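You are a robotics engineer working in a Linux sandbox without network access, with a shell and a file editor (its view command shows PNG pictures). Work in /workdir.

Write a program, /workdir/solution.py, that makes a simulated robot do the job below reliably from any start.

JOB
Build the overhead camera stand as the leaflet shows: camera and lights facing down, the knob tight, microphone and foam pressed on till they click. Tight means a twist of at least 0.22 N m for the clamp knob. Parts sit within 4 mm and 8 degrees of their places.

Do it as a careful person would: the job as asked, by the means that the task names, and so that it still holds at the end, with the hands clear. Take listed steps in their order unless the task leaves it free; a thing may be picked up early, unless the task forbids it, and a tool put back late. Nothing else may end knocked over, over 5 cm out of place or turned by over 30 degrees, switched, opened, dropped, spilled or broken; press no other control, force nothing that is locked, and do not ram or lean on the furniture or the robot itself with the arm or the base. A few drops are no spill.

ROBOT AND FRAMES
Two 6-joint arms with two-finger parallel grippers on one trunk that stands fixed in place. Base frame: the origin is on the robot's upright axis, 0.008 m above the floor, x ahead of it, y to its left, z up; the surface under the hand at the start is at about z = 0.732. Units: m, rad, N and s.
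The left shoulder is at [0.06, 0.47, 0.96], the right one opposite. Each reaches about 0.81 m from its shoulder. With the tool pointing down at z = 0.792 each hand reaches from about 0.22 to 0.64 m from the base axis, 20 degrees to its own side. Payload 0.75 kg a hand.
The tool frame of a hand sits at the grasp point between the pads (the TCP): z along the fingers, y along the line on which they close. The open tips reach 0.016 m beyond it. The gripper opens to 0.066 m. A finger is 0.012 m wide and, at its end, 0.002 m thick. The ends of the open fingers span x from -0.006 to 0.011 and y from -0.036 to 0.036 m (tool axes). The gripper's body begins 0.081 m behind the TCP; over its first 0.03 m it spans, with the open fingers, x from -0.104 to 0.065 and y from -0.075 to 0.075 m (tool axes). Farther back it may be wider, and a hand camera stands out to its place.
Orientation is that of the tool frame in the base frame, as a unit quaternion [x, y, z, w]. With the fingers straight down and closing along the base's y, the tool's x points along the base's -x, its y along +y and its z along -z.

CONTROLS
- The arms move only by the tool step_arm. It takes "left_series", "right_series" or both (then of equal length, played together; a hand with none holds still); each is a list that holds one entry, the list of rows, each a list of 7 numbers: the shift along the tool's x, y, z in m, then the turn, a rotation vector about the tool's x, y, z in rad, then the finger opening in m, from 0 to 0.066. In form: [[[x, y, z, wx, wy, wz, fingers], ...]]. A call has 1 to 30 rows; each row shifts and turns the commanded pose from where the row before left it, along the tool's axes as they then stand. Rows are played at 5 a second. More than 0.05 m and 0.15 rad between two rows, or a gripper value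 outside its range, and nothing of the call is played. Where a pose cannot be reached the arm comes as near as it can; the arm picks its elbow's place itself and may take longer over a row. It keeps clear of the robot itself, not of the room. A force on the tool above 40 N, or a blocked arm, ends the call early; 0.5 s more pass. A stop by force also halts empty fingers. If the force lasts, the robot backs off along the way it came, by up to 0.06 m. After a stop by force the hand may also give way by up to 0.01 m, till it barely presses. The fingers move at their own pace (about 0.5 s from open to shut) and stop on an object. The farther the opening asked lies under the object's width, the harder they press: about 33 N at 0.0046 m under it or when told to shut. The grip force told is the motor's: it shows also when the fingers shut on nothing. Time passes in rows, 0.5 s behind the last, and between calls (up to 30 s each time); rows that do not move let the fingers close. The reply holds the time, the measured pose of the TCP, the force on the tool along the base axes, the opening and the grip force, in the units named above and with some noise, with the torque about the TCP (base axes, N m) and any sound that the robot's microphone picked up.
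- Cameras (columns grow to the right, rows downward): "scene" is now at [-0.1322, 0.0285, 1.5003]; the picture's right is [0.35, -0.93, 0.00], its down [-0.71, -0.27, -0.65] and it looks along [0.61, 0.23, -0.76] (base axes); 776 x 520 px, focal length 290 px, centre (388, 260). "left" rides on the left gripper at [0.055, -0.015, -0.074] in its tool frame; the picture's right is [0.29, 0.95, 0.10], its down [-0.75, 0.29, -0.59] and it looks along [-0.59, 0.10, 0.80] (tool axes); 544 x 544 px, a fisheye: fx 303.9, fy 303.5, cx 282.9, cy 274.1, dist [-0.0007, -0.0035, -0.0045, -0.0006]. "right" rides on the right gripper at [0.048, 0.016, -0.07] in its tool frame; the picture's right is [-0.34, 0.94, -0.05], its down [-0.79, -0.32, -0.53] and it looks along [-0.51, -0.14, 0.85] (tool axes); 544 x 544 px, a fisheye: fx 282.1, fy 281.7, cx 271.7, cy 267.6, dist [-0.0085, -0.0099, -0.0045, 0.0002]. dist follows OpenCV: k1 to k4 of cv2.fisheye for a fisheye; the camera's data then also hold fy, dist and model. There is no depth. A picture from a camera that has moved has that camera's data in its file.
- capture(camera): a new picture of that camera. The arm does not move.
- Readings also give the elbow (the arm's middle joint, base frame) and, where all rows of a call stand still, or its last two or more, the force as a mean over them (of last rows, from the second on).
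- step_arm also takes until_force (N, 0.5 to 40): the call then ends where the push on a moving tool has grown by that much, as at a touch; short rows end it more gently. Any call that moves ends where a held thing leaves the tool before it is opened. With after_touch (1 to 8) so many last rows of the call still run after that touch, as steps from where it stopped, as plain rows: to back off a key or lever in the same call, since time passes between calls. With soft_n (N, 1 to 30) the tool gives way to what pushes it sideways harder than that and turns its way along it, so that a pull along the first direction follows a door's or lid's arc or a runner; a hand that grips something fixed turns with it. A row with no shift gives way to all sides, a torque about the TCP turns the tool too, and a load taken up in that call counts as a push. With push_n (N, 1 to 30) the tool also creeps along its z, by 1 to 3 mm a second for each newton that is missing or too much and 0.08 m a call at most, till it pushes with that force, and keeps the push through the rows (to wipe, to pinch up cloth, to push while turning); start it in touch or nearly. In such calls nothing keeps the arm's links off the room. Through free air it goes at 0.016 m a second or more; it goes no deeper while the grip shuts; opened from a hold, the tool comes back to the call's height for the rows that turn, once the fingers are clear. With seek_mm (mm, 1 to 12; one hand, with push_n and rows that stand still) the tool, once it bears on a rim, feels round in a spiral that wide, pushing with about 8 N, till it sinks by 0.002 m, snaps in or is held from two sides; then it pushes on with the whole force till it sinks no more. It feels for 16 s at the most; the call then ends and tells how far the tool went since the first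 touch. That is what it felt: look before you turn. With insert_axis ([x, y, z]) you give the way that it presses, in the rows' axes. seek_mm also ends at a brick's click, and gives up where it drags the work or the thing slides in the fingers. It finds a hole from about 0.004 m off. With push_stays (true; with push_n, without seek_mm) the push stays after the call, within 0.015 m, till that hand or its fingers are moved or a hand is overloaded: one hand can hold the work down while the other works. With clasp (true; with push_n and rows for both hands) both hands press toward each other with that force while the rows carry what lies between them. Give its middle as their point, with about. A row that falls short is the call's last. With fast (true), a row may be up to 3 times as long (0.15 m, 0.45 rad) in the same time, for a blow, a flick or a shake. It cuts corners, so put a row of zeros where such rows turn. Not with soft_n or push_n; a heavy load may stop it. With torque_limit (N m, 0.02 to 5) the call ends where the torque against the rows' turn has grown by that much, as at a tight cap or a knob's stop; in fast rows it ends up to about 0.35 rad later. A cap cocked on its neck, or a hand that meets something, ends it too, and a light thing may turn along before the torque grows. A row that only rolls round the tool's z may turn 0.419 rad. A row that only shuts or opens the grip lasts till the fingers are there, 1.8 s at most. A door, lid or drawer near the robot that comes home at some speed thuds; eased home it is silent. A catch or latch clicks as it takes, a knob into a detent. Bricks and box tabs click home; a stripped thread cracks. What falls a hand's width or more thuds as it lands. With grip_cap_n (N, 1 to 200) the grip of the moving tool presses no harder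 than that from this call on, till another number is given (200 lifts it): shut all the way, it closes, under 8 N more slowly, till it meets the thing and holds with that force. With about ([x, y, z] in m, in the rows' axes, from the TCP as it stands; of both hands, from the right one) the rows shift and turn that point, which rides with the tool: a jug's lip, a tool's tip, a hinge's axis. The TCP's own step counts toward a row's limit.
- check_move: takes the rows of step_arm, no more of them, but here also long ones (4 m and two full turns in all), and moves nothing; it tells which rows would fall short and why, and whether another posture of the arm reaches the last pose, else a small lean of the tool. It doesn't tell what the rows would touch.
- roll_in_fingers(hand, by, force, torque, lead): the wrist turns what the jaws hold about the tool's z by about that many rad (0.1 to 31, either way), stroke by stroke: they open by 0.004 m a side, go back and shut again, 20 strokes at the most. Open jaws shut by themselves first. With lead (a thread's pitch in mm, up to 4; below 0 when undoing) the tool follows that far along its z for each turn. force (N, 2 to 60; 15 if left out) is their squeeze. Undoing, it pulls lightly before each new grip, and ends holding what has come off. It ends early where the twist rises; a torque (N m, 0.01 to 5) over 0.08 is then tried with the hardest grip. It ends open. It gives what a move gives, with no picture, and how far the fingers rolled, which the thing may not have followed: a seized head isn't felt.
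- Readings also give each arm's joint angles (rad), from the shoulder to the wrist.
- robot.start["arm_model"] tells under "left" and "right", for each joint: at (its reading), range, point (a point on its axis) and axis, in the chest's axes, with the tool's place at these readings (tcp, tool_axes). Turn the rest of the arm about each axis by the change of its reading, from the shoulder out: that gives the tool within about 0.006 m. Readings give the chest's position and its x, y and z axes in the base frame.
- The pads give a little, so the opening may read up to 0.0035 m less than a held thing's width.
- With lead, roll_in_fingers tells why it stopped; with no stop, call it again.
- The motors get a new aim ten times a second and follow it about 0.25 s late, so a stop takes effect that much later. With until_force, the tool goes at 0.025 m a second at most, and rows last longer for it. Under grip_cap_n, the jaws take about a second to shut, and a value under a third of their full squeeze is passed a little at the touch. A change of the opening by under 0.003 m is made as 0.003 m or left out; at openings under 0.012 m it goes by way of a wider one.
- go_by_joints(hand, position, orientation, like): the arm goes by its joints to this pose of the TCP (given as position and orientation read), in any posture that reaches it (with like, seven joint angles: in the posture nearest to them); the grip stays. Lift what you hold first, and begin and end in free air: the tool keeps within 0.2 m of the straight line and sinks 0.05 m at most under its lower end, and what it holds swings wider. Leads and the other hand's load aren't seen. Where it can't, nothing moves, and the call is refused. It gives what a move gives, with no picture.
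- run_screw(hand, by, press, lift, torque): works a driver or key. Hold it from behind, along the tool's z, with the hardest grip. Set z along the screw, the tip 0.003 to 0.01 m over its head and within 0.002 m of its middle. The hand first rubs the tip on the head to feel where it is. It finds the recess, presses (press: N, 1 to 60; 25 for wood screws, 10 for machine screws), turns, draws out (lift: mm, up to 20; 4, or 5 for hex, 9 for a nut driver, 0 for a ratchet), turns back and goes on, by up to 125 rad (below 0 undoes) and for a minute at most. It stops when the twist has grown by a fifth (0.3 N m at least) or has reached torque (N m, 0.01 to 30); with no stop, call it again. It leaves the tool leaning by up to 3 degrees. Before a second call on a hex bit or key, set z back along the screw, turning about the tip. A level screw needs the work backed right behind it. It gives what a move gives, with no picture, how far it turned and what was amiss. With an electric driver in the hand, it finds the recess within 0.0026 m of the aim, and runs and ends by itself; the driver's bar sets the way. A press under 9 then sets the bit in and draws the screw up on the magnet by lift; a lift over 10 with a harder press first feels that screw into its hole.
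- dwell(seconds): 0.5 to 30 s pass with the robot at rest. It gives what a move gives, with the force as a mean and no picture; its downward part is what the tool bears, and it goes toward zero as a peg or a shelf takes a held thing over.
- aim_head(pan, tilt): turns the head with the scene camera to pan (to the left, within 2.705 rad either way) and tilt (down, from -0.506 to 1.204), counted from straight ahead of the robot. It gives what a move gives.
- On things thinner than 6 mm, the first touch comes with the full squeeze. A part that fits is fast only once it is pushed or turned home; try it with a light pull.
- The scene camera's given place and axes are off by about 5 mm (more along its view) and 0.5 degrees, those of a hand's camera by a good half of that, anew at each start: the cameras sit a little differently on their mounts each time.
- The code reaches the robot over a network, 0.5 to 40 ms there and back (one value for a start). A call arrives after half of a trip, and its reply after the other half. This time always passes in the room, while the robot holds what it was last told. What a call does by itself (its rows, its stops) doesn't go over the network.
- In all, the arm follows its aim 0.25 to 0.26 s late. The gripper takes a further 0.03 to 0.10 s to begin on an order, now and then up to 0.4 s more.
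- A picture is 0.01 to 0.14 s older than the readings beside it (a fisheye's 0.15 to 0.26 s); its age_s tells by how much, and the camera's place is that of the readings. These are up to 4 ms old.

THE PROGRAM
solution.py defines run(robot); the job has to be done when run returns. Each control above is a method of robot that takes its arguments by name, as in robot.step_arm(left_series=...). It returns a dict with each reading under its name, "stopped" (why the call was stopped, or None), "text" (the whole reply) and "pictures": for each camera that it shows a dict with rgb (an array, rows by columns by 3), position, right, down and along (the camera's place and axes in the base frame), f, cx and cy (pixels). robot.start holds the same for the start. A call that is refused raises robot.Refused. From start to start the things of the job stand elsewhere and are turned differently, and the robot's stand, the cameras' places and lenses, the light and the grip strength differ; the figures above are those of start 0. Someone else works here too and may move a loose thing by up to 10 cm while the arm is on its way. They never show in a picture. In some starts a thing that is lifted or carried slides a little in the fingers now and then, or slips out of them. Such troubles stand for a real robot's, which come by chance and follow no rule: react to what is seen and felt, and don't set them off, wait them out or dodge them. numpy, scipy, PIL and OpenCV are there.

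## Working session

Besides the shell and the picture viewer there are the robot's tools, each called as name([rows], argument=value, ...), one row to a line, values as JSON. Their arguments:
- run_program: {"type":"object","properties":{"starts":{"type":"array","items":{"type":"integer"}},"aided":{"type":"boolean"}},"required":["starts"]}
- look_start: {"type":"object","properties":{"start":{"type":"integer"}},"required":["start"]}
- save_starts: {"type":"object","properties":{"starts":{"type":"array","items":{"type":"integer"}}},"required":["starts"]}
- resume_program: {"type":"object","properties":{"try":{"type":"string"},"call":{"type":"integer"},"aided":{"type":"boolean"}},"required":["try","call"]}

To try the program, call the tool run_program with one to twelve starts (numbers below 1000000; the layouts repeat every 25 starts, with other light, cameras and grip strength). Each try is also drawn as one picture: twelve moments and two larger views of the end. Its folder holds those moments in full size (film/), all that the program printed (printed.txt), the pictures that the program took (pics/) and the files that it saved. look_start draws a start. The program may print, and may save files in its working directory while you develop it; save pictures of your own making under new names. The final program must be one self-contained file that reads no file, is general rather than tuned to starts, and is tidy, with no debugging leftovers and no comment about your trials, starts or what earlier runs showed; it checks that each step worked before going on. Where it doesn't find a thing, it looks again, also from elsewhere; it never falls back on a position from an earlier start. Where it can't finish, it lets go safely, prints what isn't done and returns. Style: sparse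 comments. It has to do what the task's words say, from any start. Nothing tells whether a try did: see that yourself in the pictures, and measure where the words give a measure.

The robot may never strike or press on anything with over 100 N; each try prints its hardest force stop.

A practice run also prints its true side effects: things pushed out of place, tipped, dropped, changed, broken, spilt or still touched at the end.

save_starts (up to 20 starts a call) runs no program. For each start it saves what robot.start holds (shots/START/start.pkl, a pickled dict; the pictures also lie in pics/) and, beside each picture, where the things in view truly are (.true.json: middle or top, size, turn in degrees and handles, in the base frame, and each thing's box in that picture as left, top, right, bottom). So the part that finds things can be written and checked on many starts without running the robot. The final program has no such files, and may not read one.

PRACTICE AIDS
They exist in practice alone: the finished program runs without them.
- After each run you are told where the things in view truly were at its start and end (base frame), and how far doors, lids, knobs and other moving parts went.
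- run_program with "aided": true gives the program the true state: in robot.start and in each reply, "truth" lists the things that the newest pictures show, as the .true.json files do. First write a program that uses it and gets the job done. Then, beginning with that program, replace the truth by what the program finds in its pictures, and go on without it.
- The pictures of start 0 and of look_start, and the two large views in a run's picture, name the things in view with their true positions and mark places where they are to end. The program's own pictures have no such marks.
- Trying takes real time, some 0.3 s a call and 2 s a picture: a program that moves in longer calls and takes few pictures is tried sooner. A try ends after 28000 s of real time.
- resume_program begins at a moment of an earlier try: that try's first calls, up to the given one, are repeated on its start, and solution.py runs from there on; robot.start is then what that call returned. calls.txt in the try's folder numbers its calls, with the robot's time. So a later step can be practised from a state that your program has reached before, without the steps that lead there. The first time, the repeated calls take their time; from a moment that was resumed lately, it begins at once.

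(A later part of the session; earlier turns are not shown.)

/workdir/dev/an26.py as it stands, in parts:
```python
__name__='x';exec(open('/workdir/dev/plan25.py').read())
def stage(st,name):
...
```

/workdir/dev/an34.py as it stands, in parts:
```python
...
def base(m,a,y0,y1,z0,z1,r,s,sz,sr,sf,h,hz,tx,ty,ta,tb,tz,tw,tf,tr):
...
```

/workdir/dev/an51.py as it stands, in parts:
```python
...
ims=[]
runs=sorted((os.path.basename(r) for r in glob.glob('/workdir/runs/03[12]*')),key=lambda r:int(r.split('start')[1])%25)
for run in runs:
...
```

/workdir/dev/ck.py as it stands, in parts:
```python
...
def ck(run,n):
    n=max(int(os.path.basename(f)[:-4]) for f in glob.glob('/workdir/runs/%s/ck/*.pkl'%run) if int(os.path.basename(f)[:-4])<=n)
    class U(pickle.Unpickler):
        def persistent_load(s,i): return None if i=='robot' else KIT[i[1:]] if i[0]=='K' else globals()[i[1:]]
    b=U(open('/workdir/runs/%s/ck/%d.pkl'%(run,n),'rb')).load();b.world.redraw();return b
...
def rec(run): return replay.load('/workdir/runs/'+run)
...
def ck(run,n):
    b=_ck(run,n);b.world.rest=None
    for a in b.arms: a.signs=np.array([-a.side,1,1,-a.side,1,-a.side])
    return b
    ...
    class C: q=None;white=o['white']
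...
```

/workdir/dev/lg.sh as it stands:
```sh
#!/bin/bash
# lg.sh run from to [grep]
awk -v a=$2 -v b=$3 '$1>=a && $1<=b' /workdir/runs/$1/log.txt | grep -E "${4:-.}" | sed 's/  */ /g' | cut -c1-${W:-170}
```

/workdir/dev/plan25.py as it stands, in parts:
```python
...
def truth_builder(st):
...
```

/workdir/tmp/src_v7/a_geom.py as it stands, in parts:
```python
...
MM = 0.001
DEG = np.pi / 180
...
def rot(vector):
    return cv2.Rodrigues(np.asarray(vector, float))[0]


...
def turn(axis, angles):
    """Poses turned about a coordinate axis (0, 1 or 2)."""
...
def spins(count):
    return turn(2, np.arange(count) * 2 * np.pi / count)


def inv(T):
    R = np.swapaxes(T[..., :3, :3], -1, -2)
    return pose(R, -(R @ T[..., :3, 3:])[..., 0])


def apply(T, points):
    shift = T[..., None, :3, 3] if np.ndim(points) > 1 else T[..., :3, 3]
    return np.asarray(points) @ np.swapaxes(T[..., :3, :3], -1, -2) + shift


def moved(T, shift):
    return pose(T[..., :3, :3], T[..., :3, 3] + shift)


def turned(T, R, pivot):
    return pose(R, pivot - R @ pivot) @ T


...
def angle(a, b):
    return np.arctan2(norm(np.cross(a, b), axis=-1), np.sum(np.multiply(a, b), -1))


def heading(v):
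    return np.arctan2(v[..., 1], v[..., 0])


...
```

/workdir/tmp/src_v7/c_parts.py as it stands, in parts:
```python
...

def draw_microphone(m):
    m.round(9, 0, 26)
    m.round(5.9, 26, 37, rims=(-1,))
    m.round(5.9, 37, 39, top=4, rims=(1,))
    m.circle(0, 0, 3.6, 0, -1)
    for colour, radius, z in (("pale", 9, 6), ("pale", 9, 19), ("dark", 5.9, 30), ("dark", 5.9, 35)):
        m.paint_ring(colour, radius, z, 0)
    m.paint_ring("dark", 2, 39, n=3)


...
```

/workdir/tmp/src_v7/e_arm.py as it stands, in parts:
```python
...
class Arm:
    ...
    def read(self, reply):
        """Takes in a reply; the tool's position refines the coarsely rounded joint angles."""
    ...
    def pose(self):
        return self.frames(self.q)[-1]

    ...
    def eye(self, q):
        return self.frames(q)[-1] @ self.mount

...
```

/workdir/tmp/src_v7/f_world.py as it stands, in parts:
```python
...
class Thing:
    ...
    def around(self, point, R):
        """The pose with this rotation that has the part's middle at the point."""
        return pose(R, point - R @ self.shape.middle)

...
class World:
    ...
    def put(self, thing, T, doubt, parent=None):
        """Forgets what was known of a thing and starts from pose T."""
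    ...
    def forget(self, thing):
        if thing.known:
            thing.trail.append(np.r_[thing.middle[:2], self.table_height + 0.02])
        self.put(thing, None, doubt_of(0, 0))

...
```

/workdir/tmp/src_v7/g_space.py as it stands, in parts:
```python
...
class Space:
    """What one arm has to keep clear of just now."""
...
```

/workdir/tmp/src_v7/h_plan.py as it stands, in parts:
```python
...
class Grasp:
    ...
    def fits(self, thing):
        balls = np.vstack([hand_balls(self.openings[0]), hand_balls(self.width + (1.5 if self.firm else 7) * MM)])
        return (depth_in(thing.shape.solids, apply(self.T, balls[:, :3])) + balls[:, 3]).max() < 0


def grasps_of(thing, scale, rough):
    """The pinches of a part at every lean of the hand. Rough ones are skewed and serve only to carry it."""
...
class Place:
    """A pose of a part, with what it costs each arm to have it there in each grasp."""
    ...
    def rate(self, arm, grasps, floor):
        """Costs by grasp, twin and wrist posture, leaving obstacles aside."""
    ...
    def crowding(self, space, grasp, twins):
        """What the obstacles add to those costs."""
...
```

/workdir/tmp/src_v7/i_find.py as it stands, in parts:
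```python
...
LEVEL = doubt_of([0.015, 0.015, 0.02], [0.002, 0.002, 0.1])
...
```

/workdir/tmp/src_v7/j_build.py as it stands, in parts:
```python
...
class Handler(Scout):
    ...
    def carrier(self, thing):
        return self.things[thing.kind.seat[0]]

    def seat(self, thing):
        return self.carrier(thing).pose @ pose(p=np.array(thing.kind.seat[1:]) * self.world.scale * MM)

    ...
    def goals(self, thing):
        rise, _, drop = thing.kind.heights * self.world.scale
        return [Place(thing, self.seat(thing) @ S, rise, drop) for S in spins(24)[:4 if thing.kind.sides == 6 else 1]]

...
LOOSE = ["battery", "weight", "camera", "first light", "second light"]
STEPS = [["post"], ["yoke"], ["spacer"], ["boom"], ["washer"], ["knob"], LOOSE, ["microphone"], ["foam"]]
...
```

```bash
cd /workdir && W=190 dev/lg.sh 032_start106 1262 1408 | grep -vE "see .* (spacer|washer|knob|post|boom|yoke) |board" | head -90; cat > dev/an53.py <<'E'
exec(open('/workdir/dev/ck.py').read())
run=sys.argv[1];R=rec(run);h=sys.argv[4]
for n in range(int(sys.argv[2]),int(sys.argv[3])+1):
    name,k,x=R[n]
    if isinstance(x,dict) and (h+'_series' in k or k.get('hand')==h):
        print(n,name[:6],len(k.get(h+'_series',[[]])[0]),x[h+'_position'],x[h+'_joint angles'],x[h+'_wrist_force'],x[h+'_width'],x[h+'_grip_force'],x.get('heard') or '')
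E
python3 dev/an53.py 032_start106 1264 1276 right
```

```text
1263 see 588 r battery track ok 0.87 n143 s1 [1.1 -0.8 1.1 0.3 -6.7 -4.3]
1263 in hand vs plan [0.1 1.0 -1.5 6.5 -6.2 -4.9]
1263 plan battery ((right [0.567 -0.014 0.765] lean 50 w 47 13.9))
1269 see 589 r battery track ok 0.82 n145 s1 [0.1 -0.4 1.0 18.6 -2.7 3.4]
1269 see 590 r base track BAD 0.15 n426 s16 [-0.5 -4.7 0.9 -5.0 0.5 -3.4]
1274 see 592 r battery track ok 0.84 n145 s0 [-0.0 -0.0 0.0 0.5 -0.2 -1.6]
1274 see 593 r base track BAD 0.15 n354 s10 [0.4 4.3 -1.0 3.6 0.6 4.7]
1278 see 595 l base recognise foot 9 ok 0.76 n682 s0 [8.3 15.2 0.0 1.1 0.2 152.3]
1278 TROUBLE the stand isn't where it was
1283 see 596 r battery track ok 0.81 n146 s0 [0.0 -0.0 0.0 0.1 -0.6 2.0]
1283 ===== battery t 1979 cpu 249
1283 plan battery ((right [0.467 0.022 0.763] lean 49 w 47 2.6) (right [0.467 0.022 0.763] lean 50 w 47 2.7) (right [0.590 -0.012 0.765] lean 50 w 47 13))
1289 see 597 r battery track ok 0.80 n145 s0 [-0.1 0.0 -0.2 -6.9 2.9 -0.7]
1289 see 598 r base track ok 0.79 n651 s0 [0.2 0.5 -0.3 0.6 -1.7 -1.5]
1291 r h 14.6 [0.8 -0.8 -1.3 -1.6 3.3 -2.3] F [-1.8 -3.8 0.9] w 46.0 
1292 r h 7.9 [0.8 -0.9 0.5 1.8 0.5 -3.7] F [-2.1 -3.6 1.9] w 46.0 
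1293 r h -0.6 [-0.3 -0.8 -0.9 1.6 0.9 -9.6] F [-0.7 -4.1 0.9] w 46.0 
1294 r h -2.6 [-1.3 -1.0 -3.1 -5.0 7.6 0.7] F [-0.6 -2.0 2.8] w 46.0 
1295 r h -5.1 [-1.0 -2.3 -5.4 2.6 7.1 -12.2] F [-0.4 -2.3 4.7] w 46.0 
1298 ===== battery t 2003 cpu 253
1306 see 599 l base track ok 0.80 n628 s1 [0.7 -0.1 -0.0 1.4 1.9 -2.1]
1306 see 600 l battery recognise foot 19 ok 0.84 n204 s0 [-0.2 -0.0 -0.4 -2.2 -9.4 3.3]
1310 see 601 l base track ok 0.83 n692 s0 [0.2 -0.0 0.1 0.2 -0.1 -0.3]
1310 see 602 l battery track ok 0.82 n174 s0 [0.1 0.0 -0.1 2.1 5.5 -2.2]
1310 see 603 l battery dispute 0.00 ok 0.83 n174 s0 [-0.0 0.0 -0.0 2.6 1.9 -0.8]
1310 plan battery ((right [0.468 0.024 0.763] lean 50 w 47 2.8) (right [0.590 -0.013 0.765] lean 50 w 47 13))
1318 see 604 r battery track ok 0.86 n174 s0 [-0.3 -0.0 0.3 6.3 8.1 4.9]
1321 see 605 r battery track ok 0.83 n174 s0 [0.2 0.3 -0.3 -1.9 -0.4 -0.6]
1322 r at part [-0.1 0.2 -0.4 -4.1 -0.3 0.3] F [-2.2 -4.8 2.4] w 60.9 
1323 r closed 47.05 F [-2.3 -2.9 1.1] w 46.0 
1326 see 606 r battery track ok 0.77 n144 s0 [0.2 -0.3 0.3 -4.9 3.2 1.1]
1326 in hand vs plan [0.0 -0.5 -0.2 -6.4 0.1 0.1]
1326 plan battery ((right [0.590 -0.013 0.765] lean 50 w 47 12.4))
1330 see 607 r battery track ok 0.83 n146 s1 [0.0 -0.1 0.2 14.6 -8.4 3.0]
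1330 see 608 r base track BAD 0.13 n419 s12 [0.5 -3.5 1.3 -3.8 -1.0 -6.8]
1335 see 610 r battery track ok 0.87 n146 s0 [0.0 -0.0 0.0 1.7 -5.2 -2.4]
1335 see 611 r base track BAD 0.15 n412 s7 [-0.2 -3.6 0.8 -2.9 1.1 -4.1]
1339 see 613 l base recognise foot 10 ok 0.80 n659 s0 [9.3 17.7 0.2 -0.2 0.9 164.0]
1339 TROUBLE the stand isn't where it was
1344 see 614 r battery track ok 0.85 n146 s0 [-0.0 0.0 0.0 0.7 -2.3 0.5]
1344 ===== battery t 2100 cpu 285
1344 plan battery ((right [0.479 -0.153 0.751] lean 49 w 47 3.8) (right [0.479 -0.153 0.751] lean 50 w 47 4.3) (right [0.616 -0.006 0.765] lean 50 w 47 13.6))
1350 see 615 r battery track ok 0.81 n144 s1 [-0.1 0.2 -0.9 -15.7 -0.0 2.2]
1350 see 616 r base track ok 0.67 n419 s1 [-0.4 0.7 -0.9 1.2 -0.0 2.8]
1350 see 617 r foam track ok 0.83 n84 s1 [0.3 -0.3 -0.4 9.7 3.8 -0.3]
1350 see 618 r camera track ok 0.66 n110 s2 [0.2 1.0 0.5 5.7 -3.6 -0.6]
1352 r h 14.7 [-0.3 -0.4 -0.7 -1.3 -0.7 0.2] F [-2.1 -2.5 1.5] w 46.0 
1353 r h 7.4 [-0.4 0.4 -1.0 2.2 1.6 3.5] F [-2.1 -4.5 0.6] w 46.0 
1354 r h 0.5 [-0.6 0.3 -0.8 2.3 1.8 1.8] F [-2.7 -3.8 2.3] w 46.0 
1355 r h -2.5 [-0.7 0.2 -3.1 2.1 6.0 1.8] F [-3.7 -3.2 5.3] w 46.0 
1358 ===== battery t 2124 cpu 288
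1363 see 619 r base track ok 0.67 n470 s1 [0.0 0.4 0.6 0.8 0.5 -2.1]
1363 see 620 r foam track ok 0.81 n85 s0 [0.2 0.3 -0.4 2.4 1.5 0.2]
1363 see 621 r battery recognise foot 8 ok 0.76 n168 s0 [-0.0 -0.3 0.4 -34.1 -9.1 -3.4]
1367 see 622 r base track ok 0.58 n889 s1 [0.5 0.6 -0.3 -0.8 -1.5 -3.4]
1367 see 623 r foam track ok 0.83 n85 s1 [0.5 0.7 -0.2 -2.5 -2.7 0.4]
1367 see 624 r camera track ok 0.98 n19 s1 [0.3 -1.0 0.2 1.0 -1.7 -1.6]
1367 see 625 r battery track ok 0.69 n191 s1 [-0.4 0.4 -0.9 29.3 9.6 -8.1]
1367 see 626 r battery dispute 0.01 ok 0.67 n204 s0 [-1.0 -0.3 -0.9 7.6 12.4 3.2]
1367 plan battery ((right [0.480 -0.153 0.752] lean 50 w 47 4.3) (right [0.617 -0.005 0.764] lean 50 w 47 13.7))
1372 see 627 r battery track ok 0.81 n174 s1 [0.3 0.5 -0.3 -0.4 -10.5 9.8]
1375 see 628 r battery track ok 0.81 n174 s0 [-0.1 -0.1 0.5 -2.7 1.0 -0.5]
1377 r at part [0.4 0.2 0.3 7.7 3.6 1.8] F [0.100 -0.600 0.000] w 60.9 
1378 r closed 47.04 F [-1.1 -1.5 -0.5] w 46.0 
1381 see 629 r battery track ok 0.79 n145 s0 [0.3 -0.1 -0.1 -2.0 7.4 2.9]
1381 in hand vs plan [-0.1 -0.3 -0.2 -10.4 3.2 7.0]
1381 plan battery ((right [0.617 -0.006 0.764] lean 50 w 47 13.7))
1385 see 630 r battery track ok 0.82 n144 s0 [-0.1 -0.1 0.2 -4.4 13.4 3.2]
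1385 see 631 r base track BAD 0.19 n404 s21 [-3.9 -1.2 2.2 3.4 6.2 10.6]
1392 see 633 r battery track ok 0.81 n145 s0 [0.1 -0.0 0.3 7.6 -1.7 1.6]
1392 see 634 r base track BAD 0.17 n384 s9 [-3.3 -0.3 1.7 -0.3 1.3 -3.2]
1393 see 636 l base track ok 0.61 n340 s34 [-7.5 1.3 -0.1 0.6 2.0 46.0]
1393 see 643 l battery track ok 0.83 n159 s1 [0.4 0.4 -0.5 1.4 -3.0 -4.2]
1397 r over 4.9 [0.000 0.000 0.000] [0.1 0.1 1.0 -4.3 7.9 3.5] F [2.0 2.2 -1.9] w 46.0 
1398 r h 1.9 [0.1 0.5 -0.2 -0.2 -0.7 -1.7] F [-4.0 -3.3 1.4] w 46.0 
1400 see 644 r battery track ok 0.78 n134 s1 [0.1 -0.3 0.3 -9.5 4.2 2.7]
1400 see 645 r base track ok 0.71 n380 s1 [-0.2 0.2 0.2 1.2 -1.0 -0.5]
1400 entered 1.0 1.7 0.8
1401 r h -1.3 [-0.6 0.1 -1.9 -1.9 -0.4 0.0] F [-6.0 -5.7 5.6] w 46.0 
1403 see 647 r battery track ok 0.77 n135 s0 [-0.0 0.0 -0.0 -2.0 3.1 0.9]
1403 see 648 r base track ok 0.62 n394 s2 [0.0 -0.1 -0.2 -2.3 0.0 0.4]
1403 entered 0.7 0.8 0.1
1408 see 650 r base track ok 0.81 n463 s0 [-0.4 0.0 -0.0 -0.4 -0.3 1.1]
1408 see 652 r battery track ok 0.83 n161 s1 [0.4 0.4 1.0 0.7 2.7 -0.3]
1264 step_a 30 [0.3472, 0.0525, 0.8943] [1.063, 0.503, 0.0, 1.702, 0.546, 0.033, 0.791] [-2.1, -2.3, 1.0] 0.046 32.9 
1265 step_a 30 [0.4169, 0.0445, 0.823] [1.127, 0.885, 0.0, 1.126, -0.763, 0.833, -1.237] [-2.5, -5.8, -0.1] 0.046 32.7 
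1266 step_a 17 [0.5448, -0.022, 0.7974] [0.922, 1.018, 0.0, 1.035, -1.026, 0.744, -1.585] [-3.2, -5.0, 0.6] 0.046 32.9 
1267 go_by_ 0 [0.5476, -0.0246, 0.7978] [0.916, 1.018, 0.0, 1.033, -1.026, 0.744, -1.587] [0.0, -0.9, -1.2] 0.046 33.2 
1270 step_a 3 [0.5468, -0.0218, 0.7968] [0.916, 1.025, 0.0, 1.014, -0.986, 0.75, -1.621] [-3.7, -5.3, 1.6] 0.046 33.1 
1271 step_a 3 [0.5456, -0.0216, 0.7955] [0.918, 1.028, 0.0, 1.009, -0.981, 0.754, -1.625] [-3.6, -5.9, 1.4] 0.046 33.3 
1272 step_a 3 [0.5463, -0.0204, 0.7927] [0.918, 1.035, 0.0, 1.007, -0.988, 0.747, -1.62] [-3.6, -5.1, 1.2] 0.046 32.9 
```

```bash
cd /workdir && cat > dev/an54.py <<'E'
import sys
_a=sys.argv;sys.argv=['x'];__name__='m'
exec(open('/workdir/dev/plan25.py').read())
for st in eval(_a[1]):
    b=truth_builder(st);w=b.world
    for n in sum(STEPS[:6],[]): w.put(b.things[n],b.seat(b.things[n]),LEVEL,b.carrier(b.things[n]))
    t=b.things['battery'];G=[g for g in grasps_of(t,w.scale,True) if g.firm and g.T[2,2]<0 and g.fits(t)];out=[]
    for tilt in (0,5,10,15):
        best=(np.inf,)
        for S in spins(4)[:4 if tilt else 1]:
            T=t.around(t.shape.middle,rot(S[:3,0]*tilt*DEG));T=moved(T,-apply(T,t.shape.points)[:,2].min()*Z)
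            place=Place(t,b.seat(t)@T,t.kind.heights[0]*w.scale)
            for a in b.arms:
                sp=Space(w,a,[t],alone=True);C=place.rate(a,G,w.table_height)
                for i,g in enumerate(G):
                    for k in range(2):
                        if C[i,k].min()+g.cost<best[0]:
                            cr=place.crowding(sp,g,[k])[0];H=place.poses[k]@g.T
                            best=min(best,(C[i,k].min()+cr+g.cost,'%.1f+%.1f %s w%.0f l%.0f h%.0f'%(C[i,k].min(),cr,a.name[0],g.width/MM,angle(H[:3,2],-Z)/DEG,heading(H[:3,2])/DEG)))
        out.append('%d: %s'%(tilt,best[-1]))
    print(st,b.base.pose[:2,3],' | '.join(out),flush=True)
E
(python3 dev/an54.py 6,5,4,1,7 > tmp/p0.txt & python3 dev/an54.py 18,9,3,17,20 > tmp/p1.txt; wait; cat tmp/p0.txt tmp/p1.txt)
```

```text
6 [0.56 0.04] 0: 2.7+9.0 r w47 l50 h4 | 5: 4.1+2.2 r w30 l50 h90 | 10: 4.4+1.8 r w30 l58 h88 | 15: 4.0+2.5 r w30 l59 h85
5 [0.55 0.02] 0: 3.7+1.2 r w30 l60 h85 | 5: 3.7+0.9 r w30 l60 h85 | 10: 3.7+0.7 r w30 l60 h85 | 15: 3.7+0.5 r w30 l52 h97
4 [0.49 0.03] 0: 3.1+1.0 r w31 l55 h89 | 5: 3.7+1.4 r w31 l60 h92 | 10: 1.5+3.2 r w31 l39 h102 | 15: 2.4+0.5 r w31 l49 h102
1 [ 0.42 -0.02] 0: 4.2+3.0 r w47 l52 h56 | 5: 1.4+4.1 r w47 l28 h46 | 10: 1.1+3.1 r w30 l34 h-19 | 15: 2.8+2.5 l w30 l40 h-34
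7 [0.43 0.07] 0: 2.6+2.1 r w48 l50 h121 | 5: 2.3+1.5 r w48 l48 h116 | 10: 1.3+2.9 r w48 l36 h107 | 15: 1.2+3.2 r w48 l35 h99
18 [0.5  0.16] 0: 2.6+10.3 l w48 l50 h4 | 5: 2.6+8.3 l w48 l50 h8 | 10: 2.6+8.3 l w48 l51 h12 | 15: 5.0+3.1 r w31 l56 h84
9 [ 0.53 -0.01] 0: 3.7+1.2 r w30 l60 h84 | 5: 3.7+0.8 r w30 l60 h84 | 10: 3.7+0.8 r w30 l60 h84 | 15: 2.0+0.8 r w30 l45 h100
3 [ 0.54 -0.05] 0: 3.7+1.1 r w31 l60 h75 | 5: 3.7+0.9 r w31 l60 h75 | 10: 3.7+0.9 r w31 l60 h75 | 15: 2.0+0.7 r w31 l45 h91
17 [0.52 0.06] 0: 3.8+1.1 r w31 l60 h85 | 5: 3.8+0.8 r w31 l60 h85 | 10: 3.7+0.8 r w31 l60 h85 | 15: 3.8+0.4 r w31 l49 h98
20 [ 0.55 -0.03] 0: 2.3+2.4 r w32 l48 h86 | 5: 3.1+0.6 r w32 l55 h86 | 10: 1.5+3.2 r w32 l39 h99 | 15: 2.3+0.8 r w32 l45 h102
```

```bash
cd /workdir && W=150 dev/lg.sh 032_start105 1000 1169 | grep -vE " see |board" | head -70; echo; W=150 dev/lg.sh 032_start119 985 1135 | grep -vE " see |board" | head -50
```

```text
1001 in hand vs plan [2.2 -0.4 -0.2 -14.8 -24.6 -3.3]
1001 plan battery ((right [0.538 -0.041 0.761] lean 54 w 29 4.5))
1022 r over 4.8 [0.000 0.000 0.000] [0.2 -0.3 -0.2 -11.3 -0.7 -6.0] F [-0.300 0.600 -0.700] w 28.7 
1023 r h 3.0 [-0.3 -1.2 -2.2 -1.1 6.9 -2.4] F [-1.3 -0.3 1.7] w 28.7 
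1024 r h 1.0 [-0.8 -0.3 -2.6 -4.4 5.3 -1.0] F [-3.0 -0.8 1.2] w 28.7 
1025 r h -1.0 [-1.2 -0.8 -4.8 -3.8 7.3 1.1] F [-4.9 -3.4 4.9] w 28.7 
1026 r h -3.5 [-1.4 -1.2 -7.9 -11.3 7.4 -3.7] F [-8.4 -6.3 7.0] w 28.7 
1040 r over 4.8 [0.000 0.000 0.000] [-0.5 0.1 -0.5 0.2 -2.2 -4.2] F [-0.600 0.400 -0.900] w 28.7 
1041 r h 3.2 [1.5 -2.0 -1.8 -7.6 1.5 -2.7] F [0.5 0.2 1.4] w 28.7 
1042 r h 1.1 [-0.7 -0.4 -2.1 -2.2 3.6 0.7] F [-5.7 -2.6 2.0] w 28.7 
1043 r h -0.9 [-0.7 -0.5 -4.2 -5.9 2.0 0.3] F [-7.5 -5.4 5.2] w 28.7 
1059 r over 4.8 [0.000 0.000 0.000] [-0.1 0.3 -0.5 6.2 -3.2 -3.7] F [2.3 0.7 -1.3] w 28.7 
1060 r h 3.3 [-0.7 -0.2 -1.1 -1.8 1.3 1.8] F [-0.800 0.500 0.900] w 28.7 
1061 r h 1.1 [-0.9 -0.5 -3.2 -2.8 2.2 1.5] F [-6.0 -4.5 4.1] w 28.7 
1062 r h -1.4 [-2.4 -1.6 -6.3 -7.3 8.5 0.1] F [-3.3 -2.2 3.3] w 28.7 
1063 r h -3.9 [-2.7 -1.8 -8.8 -15.1 9.1 2.0] F [-2.9 -1.9 7.0] w 28.7 
1077 r over 4.9 [0.700 0.000 0.000] [1.3 -0.2 0.0 -1.3 -7.6 -4.0] F [-1.000 -0.500 -1.100] w 28.7 
1078 r h 2.9 [-0.3 -0.7 -0.8 -6.3 1.2 0.3] F [-0.600 -0.800 0.700] w 28.7 
1079 r h 0.9 [-0.7 -0.6 -2.6 -5.1 1.8 -0.1] F [-6.3 -3.9 3.3] w 28.7 
1080 r h -1.1 [-1.0 -0.9 -4.4 -11.6 0.5 0.6] F [-7.0 -5.9 6.1] w 28.7 
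1094 r over 4.9 [-0.350 0.606 0.000] [-0.1 0.2 -0.2 -1.2 -0.1 1.0] F [0.200 -0.600 -0.400] w 28.7 
1095 r h 3.2 [-0.2 -0.2 -0.5 -0.9 1.4 -1.5] F [-5.0 -3.0 3.3] w 28.7 
1096 r h 1.2 [-0.8 -0.5 -2.8 -6.3 2.5 0.1] F [-4.0 -1.7 3.5] w 28.7 
1097 r h -0.8 [-1.6 -2.0 -5.1 -7.5 4.7 -4.5] F [-3.8 -3.6 4.3] w 28.7 
1098 r h -3.3 [-1.3 -2.7 -7.3 -16.8 6.0 -0.6] F [-0.5 -0.9 4.9] w 28.7 
1113 r over 4.9 [-0.350 -0.606 0.000] [0.1 0.1 0.7 -5.6 -2.3 -4.9] F [-3.0 -0.9 -1.6] w 28.7 
1114 r h 2.2 [-0.0 -1.4 -2.4 -7.8 0.7 -0.5] F [0.400 0.100 0.600] w 28.7 
1115 r h 0.2 [-0.8 -2.2 -4.3 -9.5 3.9 -3.2] F [-4.2 -1.0 2.9] w 28.4 
1116 r h -2.3 [-1.2 -2.8 -6.6 -12.1 6.1 -2.9] F [-0.8 -0.6 5.1] w 28.4 
1123 r over 4.9 [0.350 0.606 0.000] [0.1 0.0 -0.7 -4.2 -4.0 3.9] F [1.2 0.7 -1.5] w 28.4 
1124 r h 3.6 [-1.6 0.6 -2.8 0.7 7.9 4.9] F [-4.1 -2.7 1.6] w 28.4 
1125 r h 1.6 [-1.9 -0.9 -3.3 -7.5 4.7 5.7] F [-3.4 -1.6 2.6] w 28.4 
1126 r h -0.9 [-2.8 -1.2 -5.5 -5.7 11.7 -4.2] F [-4.2 -2.5 4.2] w 28.4 
1127 r h -3.4 [-3.8 -2.1 -8.1 -11.9 15.2 0.2] F [-0.4 -2.0 5.2] w 28.4 
1141 r over 4.9 [-0.700 0.000 0.000] [-0.4 0.5 0.7 -8.5 -0.5 -2.7] F [-0.200 0.000 -1.000] w 28.4 
1142 r h 2.2 [0.1 -0.1 -1.2 -1.9 0.6 -2.3] F [-4.6 -4.1 3.1] w 28.4 
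1143 r h 0.2 [-0.7 -0.3 -3.3 -6.1 0.8 -2.6] F [-7.4 -4.9 5.4] w 28.4 
1155 r over 4.9 [0.350 -0.606 0.000] [0.3 -0.2 0.1 -2.0 -0.0 -1.8] F [0.300 0.800 -0.900] w 28.4 
1156 r h 2.8 [-1.0 0.2 -0.7 -2.3 1.7 5.2] F [-2.9 -1.8 1.4] w 28.4 
1157 r h 0.8 [-0.7 -0.0 -0.2 3.2 1.0 -4.1] F [-5.2 -2.3 1.3] w 28.4 
1159 entered 0.8 1.5 0.8
1160 r h -1.5 [-1.4 -0.3 -2.0 -4.5 0.9 -0.6] F [2.9 0.0 2.1] w 28.4 
1161 r h -3.5 [-1.5 -0.5 -3.6 -6.5 -0.5 3.4] F [-0.8 -2.4 4.9] w 28.4 
1163 entered 0.9 0.2 0.4
1169 misfit battery 1.0 -0.4 0.6
1169 misfit battery 1.0 -0.4 0.6
1169 ===== weight t 1631 cpu 133

1001 r over 4.9 [0.000 0.000 0.000] [-0.2 0.2 0.6 -9.9 7.0 2.5] F [0.7 -0.5 -1.8] w 29.7 
1002 r h 2.3 [-1.1 -1.9 -2.4 -1.0 5.0 1.0] F [-3.7 -2.5 2.3] w 29.7 
1003 r h 0.3 [-1.1 -2.8 -4.2 -10.7 3.6 3.5] F [0.6 1.3 4.5] w 29.7 
1004 r h -2.2 [-1.1 -2.6 -6.2 -10.9 7.0 0.9] F [-3.1 -0.5 6.1] w 29.7 
1018 r over 4.9 [0.000 0.000 0.000] [-2.0 0.2 1.2 1.5 -0.4 0.3] F [0.4 0.2 -1.7] w 29.4 
1019 r h 1.7 [-1.0 -2.2 -3.5 -8.6 11.5 -4.3] F [1.7 -0.6 2.0] w 29.4 
1020 r h -0.8 [-1.5 -1.8 -5.3 -4.8 9.4 0.0] F [-2.5 -0.6 2.3] w 29.4 
1021 r h -3.3 [-2.1 -2.8 -8.2 -11.3 14.4 0.8] F [-5.2 -2.8 4.5] w 29.4 
1028 TROUBLE the battery or its place has shifted
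1045 misfit battery 3.4 1.7 13.1
1051 misfit battery 3.4 1.7 12.9
1057 misfit battery 3.4 1.8 13.0
1057 misfit battery 3.4 1.8 13.0
1057 misfit battery 3.4 1.8 13.0
1057 ===== battery t 1569 cpu 147
1057 plan battery ((right [0.523 -0.086 0.760] lean 61 w 30 7.7) (right [0.526 -0.086 0.758] lean 60 w 30 6))
1057 misfit battery 3.4 1.8 13.0
1069 r at part [-0.1 -0.2 0.4 0.0 -1.4 -6.3] F [0.400 0.800 -0.900] w 44.5 
1070 r closed 30.19 F [-0.200 0.600 0.400] w 29.4 
1073 in hand vs plan [1.5 -0.5 0.1 -7.9 1.9 8.1]
1073 plan battery ((right [0.526 -0.086 0.758] lean 60 w 30 6))
1089 r over 4.9 [0.000 0.000 0.000] [0.1 0.1 -0.4 -7.9 -1.7 -2.1] F [-3.4 -1.1 0.1] w 29.4 
1090 r h 3.3 [-1.4 -1.1 -1.4 -4.0 3.3 -0.3] F [-4.7 -3.0 4.2] w 29.4 
1091 r h 1.2 [-1.6 -1.2 -3.3 -8.2 6.3 -1.0] F [-3.3 -1.5 6.1] w 29.4 
1105 r over 4.9 [0.000 0.000 0.000] [1.0 0.6 0.1 -1.9 -8.2 -1.9] F [-0.500 0.700 -0.400] w 29.4 
1106 r h 2.9 [-1.2 -0.8 -1.5 -3.4 5.9 -4.7] F [-5.4 -5.2 3.4] w 29.4 
1107 r h 0.9 [-2.8 -1.3 -4.2 -10.4 13.1 0.8] F [0.0 -1.6 3.6] w 29.4 
1108 r h -1.6 [-3.0 -1.5 -6.7 -12.5 11.3 3.6] F [-2.3 -1.7 6.6] w 29.4 
1120 r over 5.1 [0.000 0.000 0.000] [0.0 0.0 -1.2 2.2 1.0 0.7] F [-1.6 -1.2 -0.4] w 29.4 
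1121 r h 4.3 [-0.9 -0.6 -0.1 1.7 2.8 -0.4] F [-4.7 -1.3 1.6] w 29.4 
1122 r h 1.4 [-0.8 -0.4 -1.3 -2.3 4.6 -0.2] F [-0.200 0.900 0.500] w 29.4 
1123 r h -0.6 [-0.5 -0.3 -1.6 -4.0 0.4 -2.5] F [-4.1 -2.5 3.0] w 29.4 
1125 entered 0.3 1.2 0.6
1126 r h -1.7 [-0.7 -0.6 -2.6 -5.5 1.9 -2.6] F [-0.9 -0.8 2.3] w 29.4 
1127 r h -3.7 [-0.9 -0.8 -4.4 -9.2 4.2 -2.5] F [-3.8 -4.8 7.3] w 29.4 
1129 entered 0.8 0.8 0.6
1135 misfit battery 1.0 -0.3 1.7
1135 misfit battery 1.0 -0.3 1.7
1135 ===== weight t 1663 cpu 158
```

```bash
cd /workdir && cat > dev/an55.py <<'E'
exec(open('/workdir/dev/ck.py').read())
runs=sorted(os.path.basename(r) for r in glob.glob('/workdir/runs/03[12]*'))
L=[]
for run in runs:
    b=ck(run,300);B=b.board.pose;L.append((B,inv(B)@b.base.pose,inv(B)@b.leaflet.pose))
w=b.world
for t in b.parts: w.forget(t)
for a in b.arms: a.q=a.home
rng=np.random.default_rng(int(sys.argv[1]))
GG={n:[g for g in grasps_of(b.things[n],w.scale,n=='battery') if g.firm and g.T[2,2]<0.1 and g.fits(b.things[n])] for n in LOOSE+['microphone']}
def best(t,places):
    bst=(np.inf,'-');G=GG[t.name]
    for place in places:
        for a in b.arms:
            sp=Space(w,a,[t],alone=True);C=place.rate(a,G,w.table_height).min(2)+np.array([g.cost*.3 for g in G])[:,None]+place.cost
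            for i in np.argsort(C.min(1)):
                k=np.flatnonzero(C[i]<bst[0])
                if not len(k): break
                bst=min(bst,((C[i,k]+place.crowding(sp,G[i],k)).min(),a.name[0]))
    return '%s%.0f'%(bst[1],bst[0])
for it in range(int(sys.argv[2])):
    for t in b.parts: w.forget(t)
    B=L[rng.integers(24)][0].copy();B[0,3]=L[rng.integers(24)][0][0,3];B[:2,3]+=rng.normal(0,.006,2);_,A,F=L[rng.integers(24)]
    b.board.local,b.base.local,b.leaflet.local=B,B@A,B@F;w.table_height=B[2,3]-.008;out=[]
    for n in sum(STEPS[:-1],[]):
        t=b.things[n]
        if n in GG: out.append(n[:3]+' '+best(t,b.goals(t)[:1]))
        if n=='battery' and float(out[-1][5:])>8:
            out.append('TILT '+best(t,[Place(t,b.seat(t)@turned(np.eye(4),rot(a*DEG*X),-np.sign(a)*.016*w.scale*Y),.005) for a in (-12,-6,6,12)]))
        w.put(t,b.seat(t),LEVEL,b.carrier(t))
    print('%.2f %.2f %.0f'%(*b.base.pose[:2,3],heading(b.base.pose[:3,0])/DEG),' '.join(out),flush=True)
E
(timeout 550 python3 dev/an55.py 1 100 > tmp/p0.txt & timeout 550 python3 dev/an55.py 2 100 > tmp/p1.txt; wait; cat tmp/p0.txt tmp/p1.txt | wc -l;  cat tmp/p0.txt tmp/p1.txt | grep -E "TILT|inf|[lr][0-9][0-9]" | sort -n)
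```

```text
200
0.28 -0.08 149 bat l14 TILT l12 wei r0 cam l0 fir r0 sec r0 mic r0
0.29 -0.02 155 bat -inf TILT -inf wei r0 cam l0 fir l0 sec l0 mic l0
0.32 -0.02 156 bat l14 TILT l12 wei r0 cam l0 fir l0 sec l1 mic l0
0.32 -0.10 147 bat l14 TILT l12 wei r0 cam l0 fir l0 sec r0 mic r0
0.32 0.02 155 bat l14 TILT l12 wei r0 cam l0 fir l0 sec l0 mic l0
0.33 -0.07 149 bat l14 TILT l12 wei r0 cam l0 fir l0 sec r1 mic r0
0.33 -0.10 147 bat l14 TILT l12 wei r0 cam l0 fir r0 sec r0 mic r0
0.34 -0.02 146 bat l14 TILT l12 wei r0 cam l0 fir l0 sec r1 mic l0
0.34 -0.02 146 bat l14 TILT l12 wei r0 cam l0 fir l0 sec r1 mic l0
0.34 -0.10 147 bat l14 TILT l12 wei r0 cam l1 fir l0 sec r0 mic r0
0.44 0.18 -83 bat l14 TILT r6 wei l0 cam l0 fir l0 sec l0 mic l0
0.50 0.15 -81 bat l14 TILT l12 wei l1 cam l0 fir l0 sec l0 mic l0
0.51 0.11 -86 bat l14 TILT r5 wei l1 cam l0 fir l1 sec l0 mic l0
0.51 0.18 -76 bat l14 TILT l12 wei l1 cam l0 fir l0 sec l0 mic l0
0.52 0.17 -76 bat l14 TILT l12 wei l1 cam l0 fir l0 sec l0 mic l0
0.53 0.08 -81 bat r14 TILT r7 wei l3 cam l0 fir r1 sec l0 mic l1
0.53 0.08 -83 bat l14 TILT r6 wei l3 cam l0 fir r1 sec l0 mic l0
0.53 0.16 -89 bat l14 TILT l12 wei l1 cam l0 fir l0 sec l0 mic l0
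0.54 0.06 -85 bat r14 TILT r5 wei l4 cam l0 fir r1 sec l0 mic l1
0.54 0.08 -85 bat l14 TILT r6 wei l4 cam l0 fir r1 sec l0 mic l1
0.54 0.11 -89 bat l14 TILT r7 wei l2 cam l0 fir l1 sec l0 mic l0
0.54 0.18 -85 bat l14 TILT l12 wei l1 cam l0 fir l0 sec l0 mic l0
0.55 0.06 -83 bat r14 TILT r7 wei l4 cam l1 fir r1 sec l0 mic l1
0.55 0.09 -88 bat l14 TILT r6 wei l5 cam l0 fir r1 sec l0 mic l1
0.55 0.13 -90 bat l14 TILT l12 wei l3 cam l0 fir l1 sec l0 mic l0
0.55 0.16 -83 bat l14 TILT l12 wei l2 cam l0 fir l1 sec l0 mic l0
0.55 0.17 -83 bat l14 TILT l12 wei l2 cam l0 fir l1 sec l0 mic l0
```

```bash
cd /workdir && cat > dev/an56.py <<'E'
s=open('/workdir/dev/an55.py').read();exec(s[:s.index('for it in')])
for x,y,yaw in eval(sys.argv[2]):
    for t in b.parts: w.forget(t)
    _,A,F=L[5];T=moved(turn(2,yaw*DEG),[x,y,.745]);B=T@inv(A)
    b.board.local,b.base.local,b.leaflet.local=B,B@A,B@F;w.table_height=B[2,3]-.008;out=[]
    for n in sum(STEPS[:6],[]): t=b.things[n];w.put(t,b.seat(t),LEVEL,b.carrier(t))
    t=b.things['battery']
    for a in (0,8,16,24,32,-8,-16,-24,-32):
        out.append('%d:'%a+best(t,[Place(t,b.seat(t)@turned(np.eye(4),rot(a*DEG*X),-np.sign(a)*.016*w.scale*Y),.005)]))
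    for a in (12,24,-12,-24):
        out.append('Y%d:'%a+best(t,[Place(t,b.seat(t)@turned(np.eye(4),rot(a*DEG*Y),np.sign(a)*.025*w.scale*X),.005)]))
    print(x,y,yaw,' '.join(out),flush=True)
print(w.scale,A[:2,3],heading(A[:3,0])/DEG)
E
(python3 dev/an56.py 1 "(.5,.15,-81),(.51,.18,-76),(.53,.16,-89),(.54,.18,-85),(.55,.13,-90)" > tmp/p0.txt & python3 dev/an56.py 2 "(.55,.17,-83),(.54,.08,-85),(.56,.04,-86),(.5,.16,-86),(.34,-.02,146)" > tmp/p1.txt; wait; cat tmp/p0.txt tmp/p1.txt); W=150 dev/lg.sh 031_start93 0 3000 "=====|TROUBLE|plan batt"
```

```text
0.5 0.15 -81 0:l14 8:l12 16:l13 24:r6 32:r7 -8:l14 -16:-inf -24:-inf -32:-inf Y12:l12 Y24:-inf Y-12:-inf Y-24:-inf
0.51 0.18 -76 0:l14 8:l12 16:l13 24:l10 32:l9 -8:l14 -16:-inf -24:-inf -32:-inf Y12:l12 Y24:-inf Y-12:-inf Y-24:-inf
0.53 0.16 -89 0:l14 8:l13 16:l13 24:r9 32:r8 -8:l14 -16:-inf -24:-inf -32:-inf Y12:l12 Y24:-inf Y-12:-inf Y-24:-inf
0.54 0.18 -85 0:l14 8:l13 16:l13 24:l10 32:l9 -8:l14 -16:-inf -24:-inf -32:-inf Y12:l12 Y24:-inf Y-12:-inf Y-24:-inf
0.55 0.13 -90 0:l14 8:l13 16:l13 24:r6 32:r8 -8:l14 -16:-inf -24:-inf -32:-inf Y12:l12 Y24:-inf Y-12:-inf Y-24:-inf
0.9685321072463513 [-0.02  0.02] 8.110681052424788
0.55 0.17 -83 0:l14 8:l13 16:l13 24:l10 32:l9 -8:l14 -16:-inf -24:-inf -32:-inf Y12:l12 Y24:-inf Y-12:-inf Y-24:-inf
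0.54 0.08 -85 0:l14 8:r7 16:r6 24:r5 32:r6 -8:l14 -16:-inf -24:-inf -32:-inf Y12:r12 Y24:-inf Y-12:-inf Y-24:-inf
0.56 0.04 -86 0:r14 8:r6 16:r6 24:r5 32:r6 -8:r14 -16:-inf -24:-inf -32:-inf Y12:r12 Y24:-inf Y-12:-inf Y-24:-inf
0.5 0.16 -86 0:l14 8:l13 16:r7 24:r6 32:r8 -8:l14 -16:-inf -24:-inf -32:-inf Y12:l12 Y24:-inf Y-12:-inf Y-24:-inf
0.34 -0.02 146 0:l14 8:l12 16:l13 24:l10 32:l9 -8:l14 -16:-inf -24:-inf -32:-inf Y12:l12 Y24:-inf Y-12:-inf Y-24:-inf
0.9685321072463513 [-0.02  0.02] 8.110681052424788
61 ===== post t 98 cpu 17
122 ===== yoke t 177 cpu 22
198 ===== spacer t 267 cpu 27
280 ===== boom t 380 cpu 38
321 ===== boom t 472 cpu 62
388 ===== washer t 555 cpu 72
449 ===== knob t 635 cpu 78
505 ===== tighten t 711 cpu 82
711 ===== battery t 1118 cpu 87
721 plan battery ((right [0.624 -0.079 0.742] lean 25 w 31 1.9) (right [0.427 -0.065 0.742] lean 25 w 31 1.9) (left [0.427 -0.065 0.742] lean 50 w 48 
736 plan battery ((right [0.427 -0.065 0.742] lean 24 w 31 1.6) (left [0.427 -0.065 0.742] lean 50 w 48 7.7) (left [0.501 0.095 0.756] lean 50 w 48 12
747 ===== battery t 1178 cpu 96
756 plan battery ((left [0.428 -0.064 0.742] lean 50 w 48 7.8) (left [0.501 0.094 0.756] lean 50 w 48 12.2))
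773 plan battery ((left [0.501 0.094 0.756] lean 50 w 48 11.7))
831 ===== weight t 1280 cpu 107
897 ===== camera t 1387 cpu 121
958 ===== first light t 1467 cpu 127
1012 ===== second light t 1549 cpu 143
1098 ===== microphone t 1663 cpu 156
1161 ===== foam t 1743 cpu 162
1265 ===== END t 1901 cpu 174
```

```bash
cd /workdir && W=150 dev/lg.sh 032_start106 1779 1984 "press|TROUBLE|plan|closed|EVENT|at part"; W=150 dev/lg.sh 031_start89 0 3000 "press|TROUBLE|plan mic|EVENT" | head -24;  python3 dev/an53.py 032_start106 1930 1938 left
```

```text
1788 plan microphone ((left [0.447 -0.064 0.760] lean 45 w 17 2.8) (left [0.551 0.041 0.945] lean 45 w 17 2.5))
1804 l at part [0.3 0.0 -0.5 7.8 3.1 -7.4] F [-0.100 0.600 -0.600] w 31.1 
1805 l closed 16.98 F [-0.700 -0.200 0.200] w 15.3 
1808 in hand vs plan [-0.5 -0.3 -0.2 -24.5 3.5 1.2]
1808 plan microphone ((left [0.551 0.041 0.945] lean 46 w 17 2.6))
1832 l press 6 [2.0 0.9 10.0] F [-0.4 0.1 8.4] w 15.3 
1833 l press 10 [1.3 0.8 7.3] F [-3.2 0.9 12.0] w 15.3 
1834 l press 14 [0.5 0.1 14.2] F [-1.3 -0.5 16.2] w 15.3 
1835 l press 18 [4.6 -5.2 41.9] F [0.1 -0.3 16.1] w 16.0 
1835 TROUBLE the microphone gives way without a click
1852 plan microphone ((left [0.551 0.040 0.946] lean 31 w 17 1.5) (left [0.551 0.040 0.945] lean 30 w 17 1.8))
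1864 l at part [-0.2 0.0 -0.7 0.8 -3.9 -5.0] F [0.800 0.200 -1.100] w 31.5 
1865 l closed 16.98 F [3.0 -2.8 1.5] w 15.1 
1866 l press 6 [1.2 -0.7 31.2] F [3.9 -2.5 12.2] w 15.1 
1867 l press 10 [1.9 -1.0 34.4] F [0.0 1.1 12.9] w 15.3 
1868 l press 14 [3.5 -2.0 36.6] F [0.3 0.8 14.0] w 15.5 
1869 l press 18 [5.3 -3.5 49.8] F [4.8 -5.1 17.1] w 15.3 
1869 TROUBLE the microphone gives way without a click
1884 plan microphone ((left [0.550 0.041 0.946] lean 31 w 17 1.5) (left [0.551 0.041 0.945] lean 30 w 17 1.6))
1898 l at part [-0.5 0.1 0.7 2.8 1.6 -1.5] F [-2.4 2.4 0.3] w 31.5 
1899 l closed 16.99 F [1.0 0.1 1.4] w 15.3 
1900 l press 6 [0.7 1.1 14.7] F [2.1 -3.0 10.8] w 15.3 
1901 l press 10 [1.6 1.2 9.3] F [-0.4 0.8 13.0] w 15.3 
1902 l press 14 [4.1 -0.7 4.3] F [1.5 -1.9 14.9] w 15.3 
1903 l press 18 [7.7 -7.0 23.9] F [3.6 -2.8 15.9] w 15.8 
1903 TROUBLE the microphone gives way without a click
1918 plan microphone ((left [0.550 0.041 0.946] lean 32 w 17 1.6) (left [0.550 0.041 0.945] lean 30 w 17 2.1))
1933 l at part [1.0 -0.0 0.6 3.2 -0.5 4.0] F [-1.4 0.1 -2.2] w 30.4 
1934 EVENT thud None
1934 l closed 16.99 F [3.4 -2.7 -0.2] w 15.8 thud
1935 EVENT thud, thud None
1935 l press 6 [1.0 -1.2 40.2] F [2.2 -2.8 10.6] w 15.8 thud, thud
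1936 l press 10 [1.8 -1.8 33.8] F [-0.3 -0.9 11.7] w 15.5 
1937 l press 14 [2.9 -2.3 29.3] F [0.0 -2.0 14.5] w 15.5 
1938 l press 18 [4.8 -5.4 30.0] F [2.6 -3.3 16.0] w 15.8 
1938 TROUBLE the microphone gives way without a click
1953 plan microphone ((left [0.551 0.040 0.946] lean 53 w 17 3.8) (left [0.551 0.040 0.945] lean 52 w 17 3.9))
1965 l at part [0.1 0.4 -0.7 2.3 1.1 2.0] F [2.5 -0.8 0.4] w 30.4 
1966 l closed 16.99 F [-1.5 0.9 0.3] w 16.0 
1967 l press 6 [0.9 0.2 17.8] F [0.3 -0.1 9.8] w 16.0 
1968 l press 10 [0.8 0.0 17.7] F [1.9 -2.2 12.4] w 16.0 
1969 l press 14 [1.1 -0.3 25.7] F [3.9 -2.7 16.0] w 16.0 
1970 EVENT snap None
1970 l press 18 [1.9 -2.1 41.6] F [6.5 -7.0 19.1] w 16.0 snap
868 TROUBLE no free way for the left arm
880 TROUBLE no free way for the left arm
897 TROUBLE the weight isn't where it was
1228 plan microphone ((right [0.505 -0.309 0.765] lean 47 w 18 4.9) (right [0.429 0.075 0.957] lean 45 w 18 2.7))
1242 plan microphone ((right [0.429 0.075 0.957] lean 44 w 18 2.8))
1270 r press 6 [1.3 0.9 9.1] F [-0.9 -0.1 11.4] w 16.0 
1271 r press 10 [0.6 -0.0 4.8] F [-1.0 0.6 12.2] w 16.0 
1272 r press 14 [3.1 -2.2 24.1] F [-2.3 -0.6 14.4] w 16.0 
1273 r press 18 [4.7 -3.1 45.1] F [-0.2 3.0 17.4] w 16.0 
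1273 TROUBLE the microphone gives way without a click
1290 plan microphone ((left [0.428 0.074 0.959] lean 8 w 18 0.1) (left [0.428 0.074 0.957] lean 8 w 18 0.2))
1304 l press 6 [1.1 -0.2 10.9] F [1.2 -1.4 8.3] w 16.2 
1305 l press 10 [2.0 -0.1 14.0] F [-0.9 1.4 11.9] w 16.2 
1306 l press 14 [2.7 -0.3 18.4] F [-0.1 1.5 14.6] w 16.2 
1307 l press 18 [3.4 -0.5 20.5] F [-0.4 1.4 17.0] w 16.2 
1308 EVENT snap None
1308 l press 22 [3.4 -1.5 20.4] F [4.1 -4.3 22.7] w 16.2 snap
1379 EVENT snap None
1930 step_a 2 [0.5473, 0.0541, 0.9743] [0.62, 0.7, 0.0, 0.916, 0.337, 1.004, 2.665] [3.6, -2.2, 1.0] 0.0304 0.0 
1931 step_a 2 [0.5467, 0.054, 0.9728] [0.62, 0.7, 0.0, 0.92, 0.339, 1.004, 2.674] [-0.2, 0.4, -0.8] 0.0304 0.0 
1932 step_a 2 [0.5466, 0.0541, 0.9732] [0.62, 0.698, 0.0, 0.92, 0.339, 1.004, 2.669] [3.3, -3.8, -1.2] 0.0304 0.1 
1933 step_a 2 [0.5458, 0.0538, 0.9744] [0.62, 0.698, 0.0, 0.92, 0.344, 1.007, 2.663] [-1.4, 0.1, -2.2] 0.0304 0.0 
1934 step_a 2 [0.5477, 0.055, 0.9749] [0.616, 0.696, 0.0, 0.918, 0.342, 1.004, 2.665] [3.4, -2.7, -0.2] 0.0158 33.0 thud
1935 step_a 3 [0.5467, 0.055, 0.974] [0.62, 0.696, 0.0, 0.918, 0.333, 1.007, 2.665] [2.2, -2.8, 10.6] 0.0158 33.2 thud, thud
1936 step_a 3 [0.5455, 0.056, 0.9735] [0.621, 0.695, 0.0, 0.923, 0.326, 1.011, 2.665] [-0.3, -0.9, 11.7] 0.0155 33.2 
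1937 step_a 3 [0.5445, 0.0563, 0.973] [0.625, 0.695, 0.0, 0.92, 0.314, 1.019, 2.665] [0.0, -2.0, 14.5] 0.0155 33.1 
1938 step_a 3 [0.5435, 0.0578, 0.9698] [0.627, 0.696, 0.0, 0.922, 0.297, 1.026, 2.665] [2.6, -3.3, 16.0] 0.0158 32.3 
```

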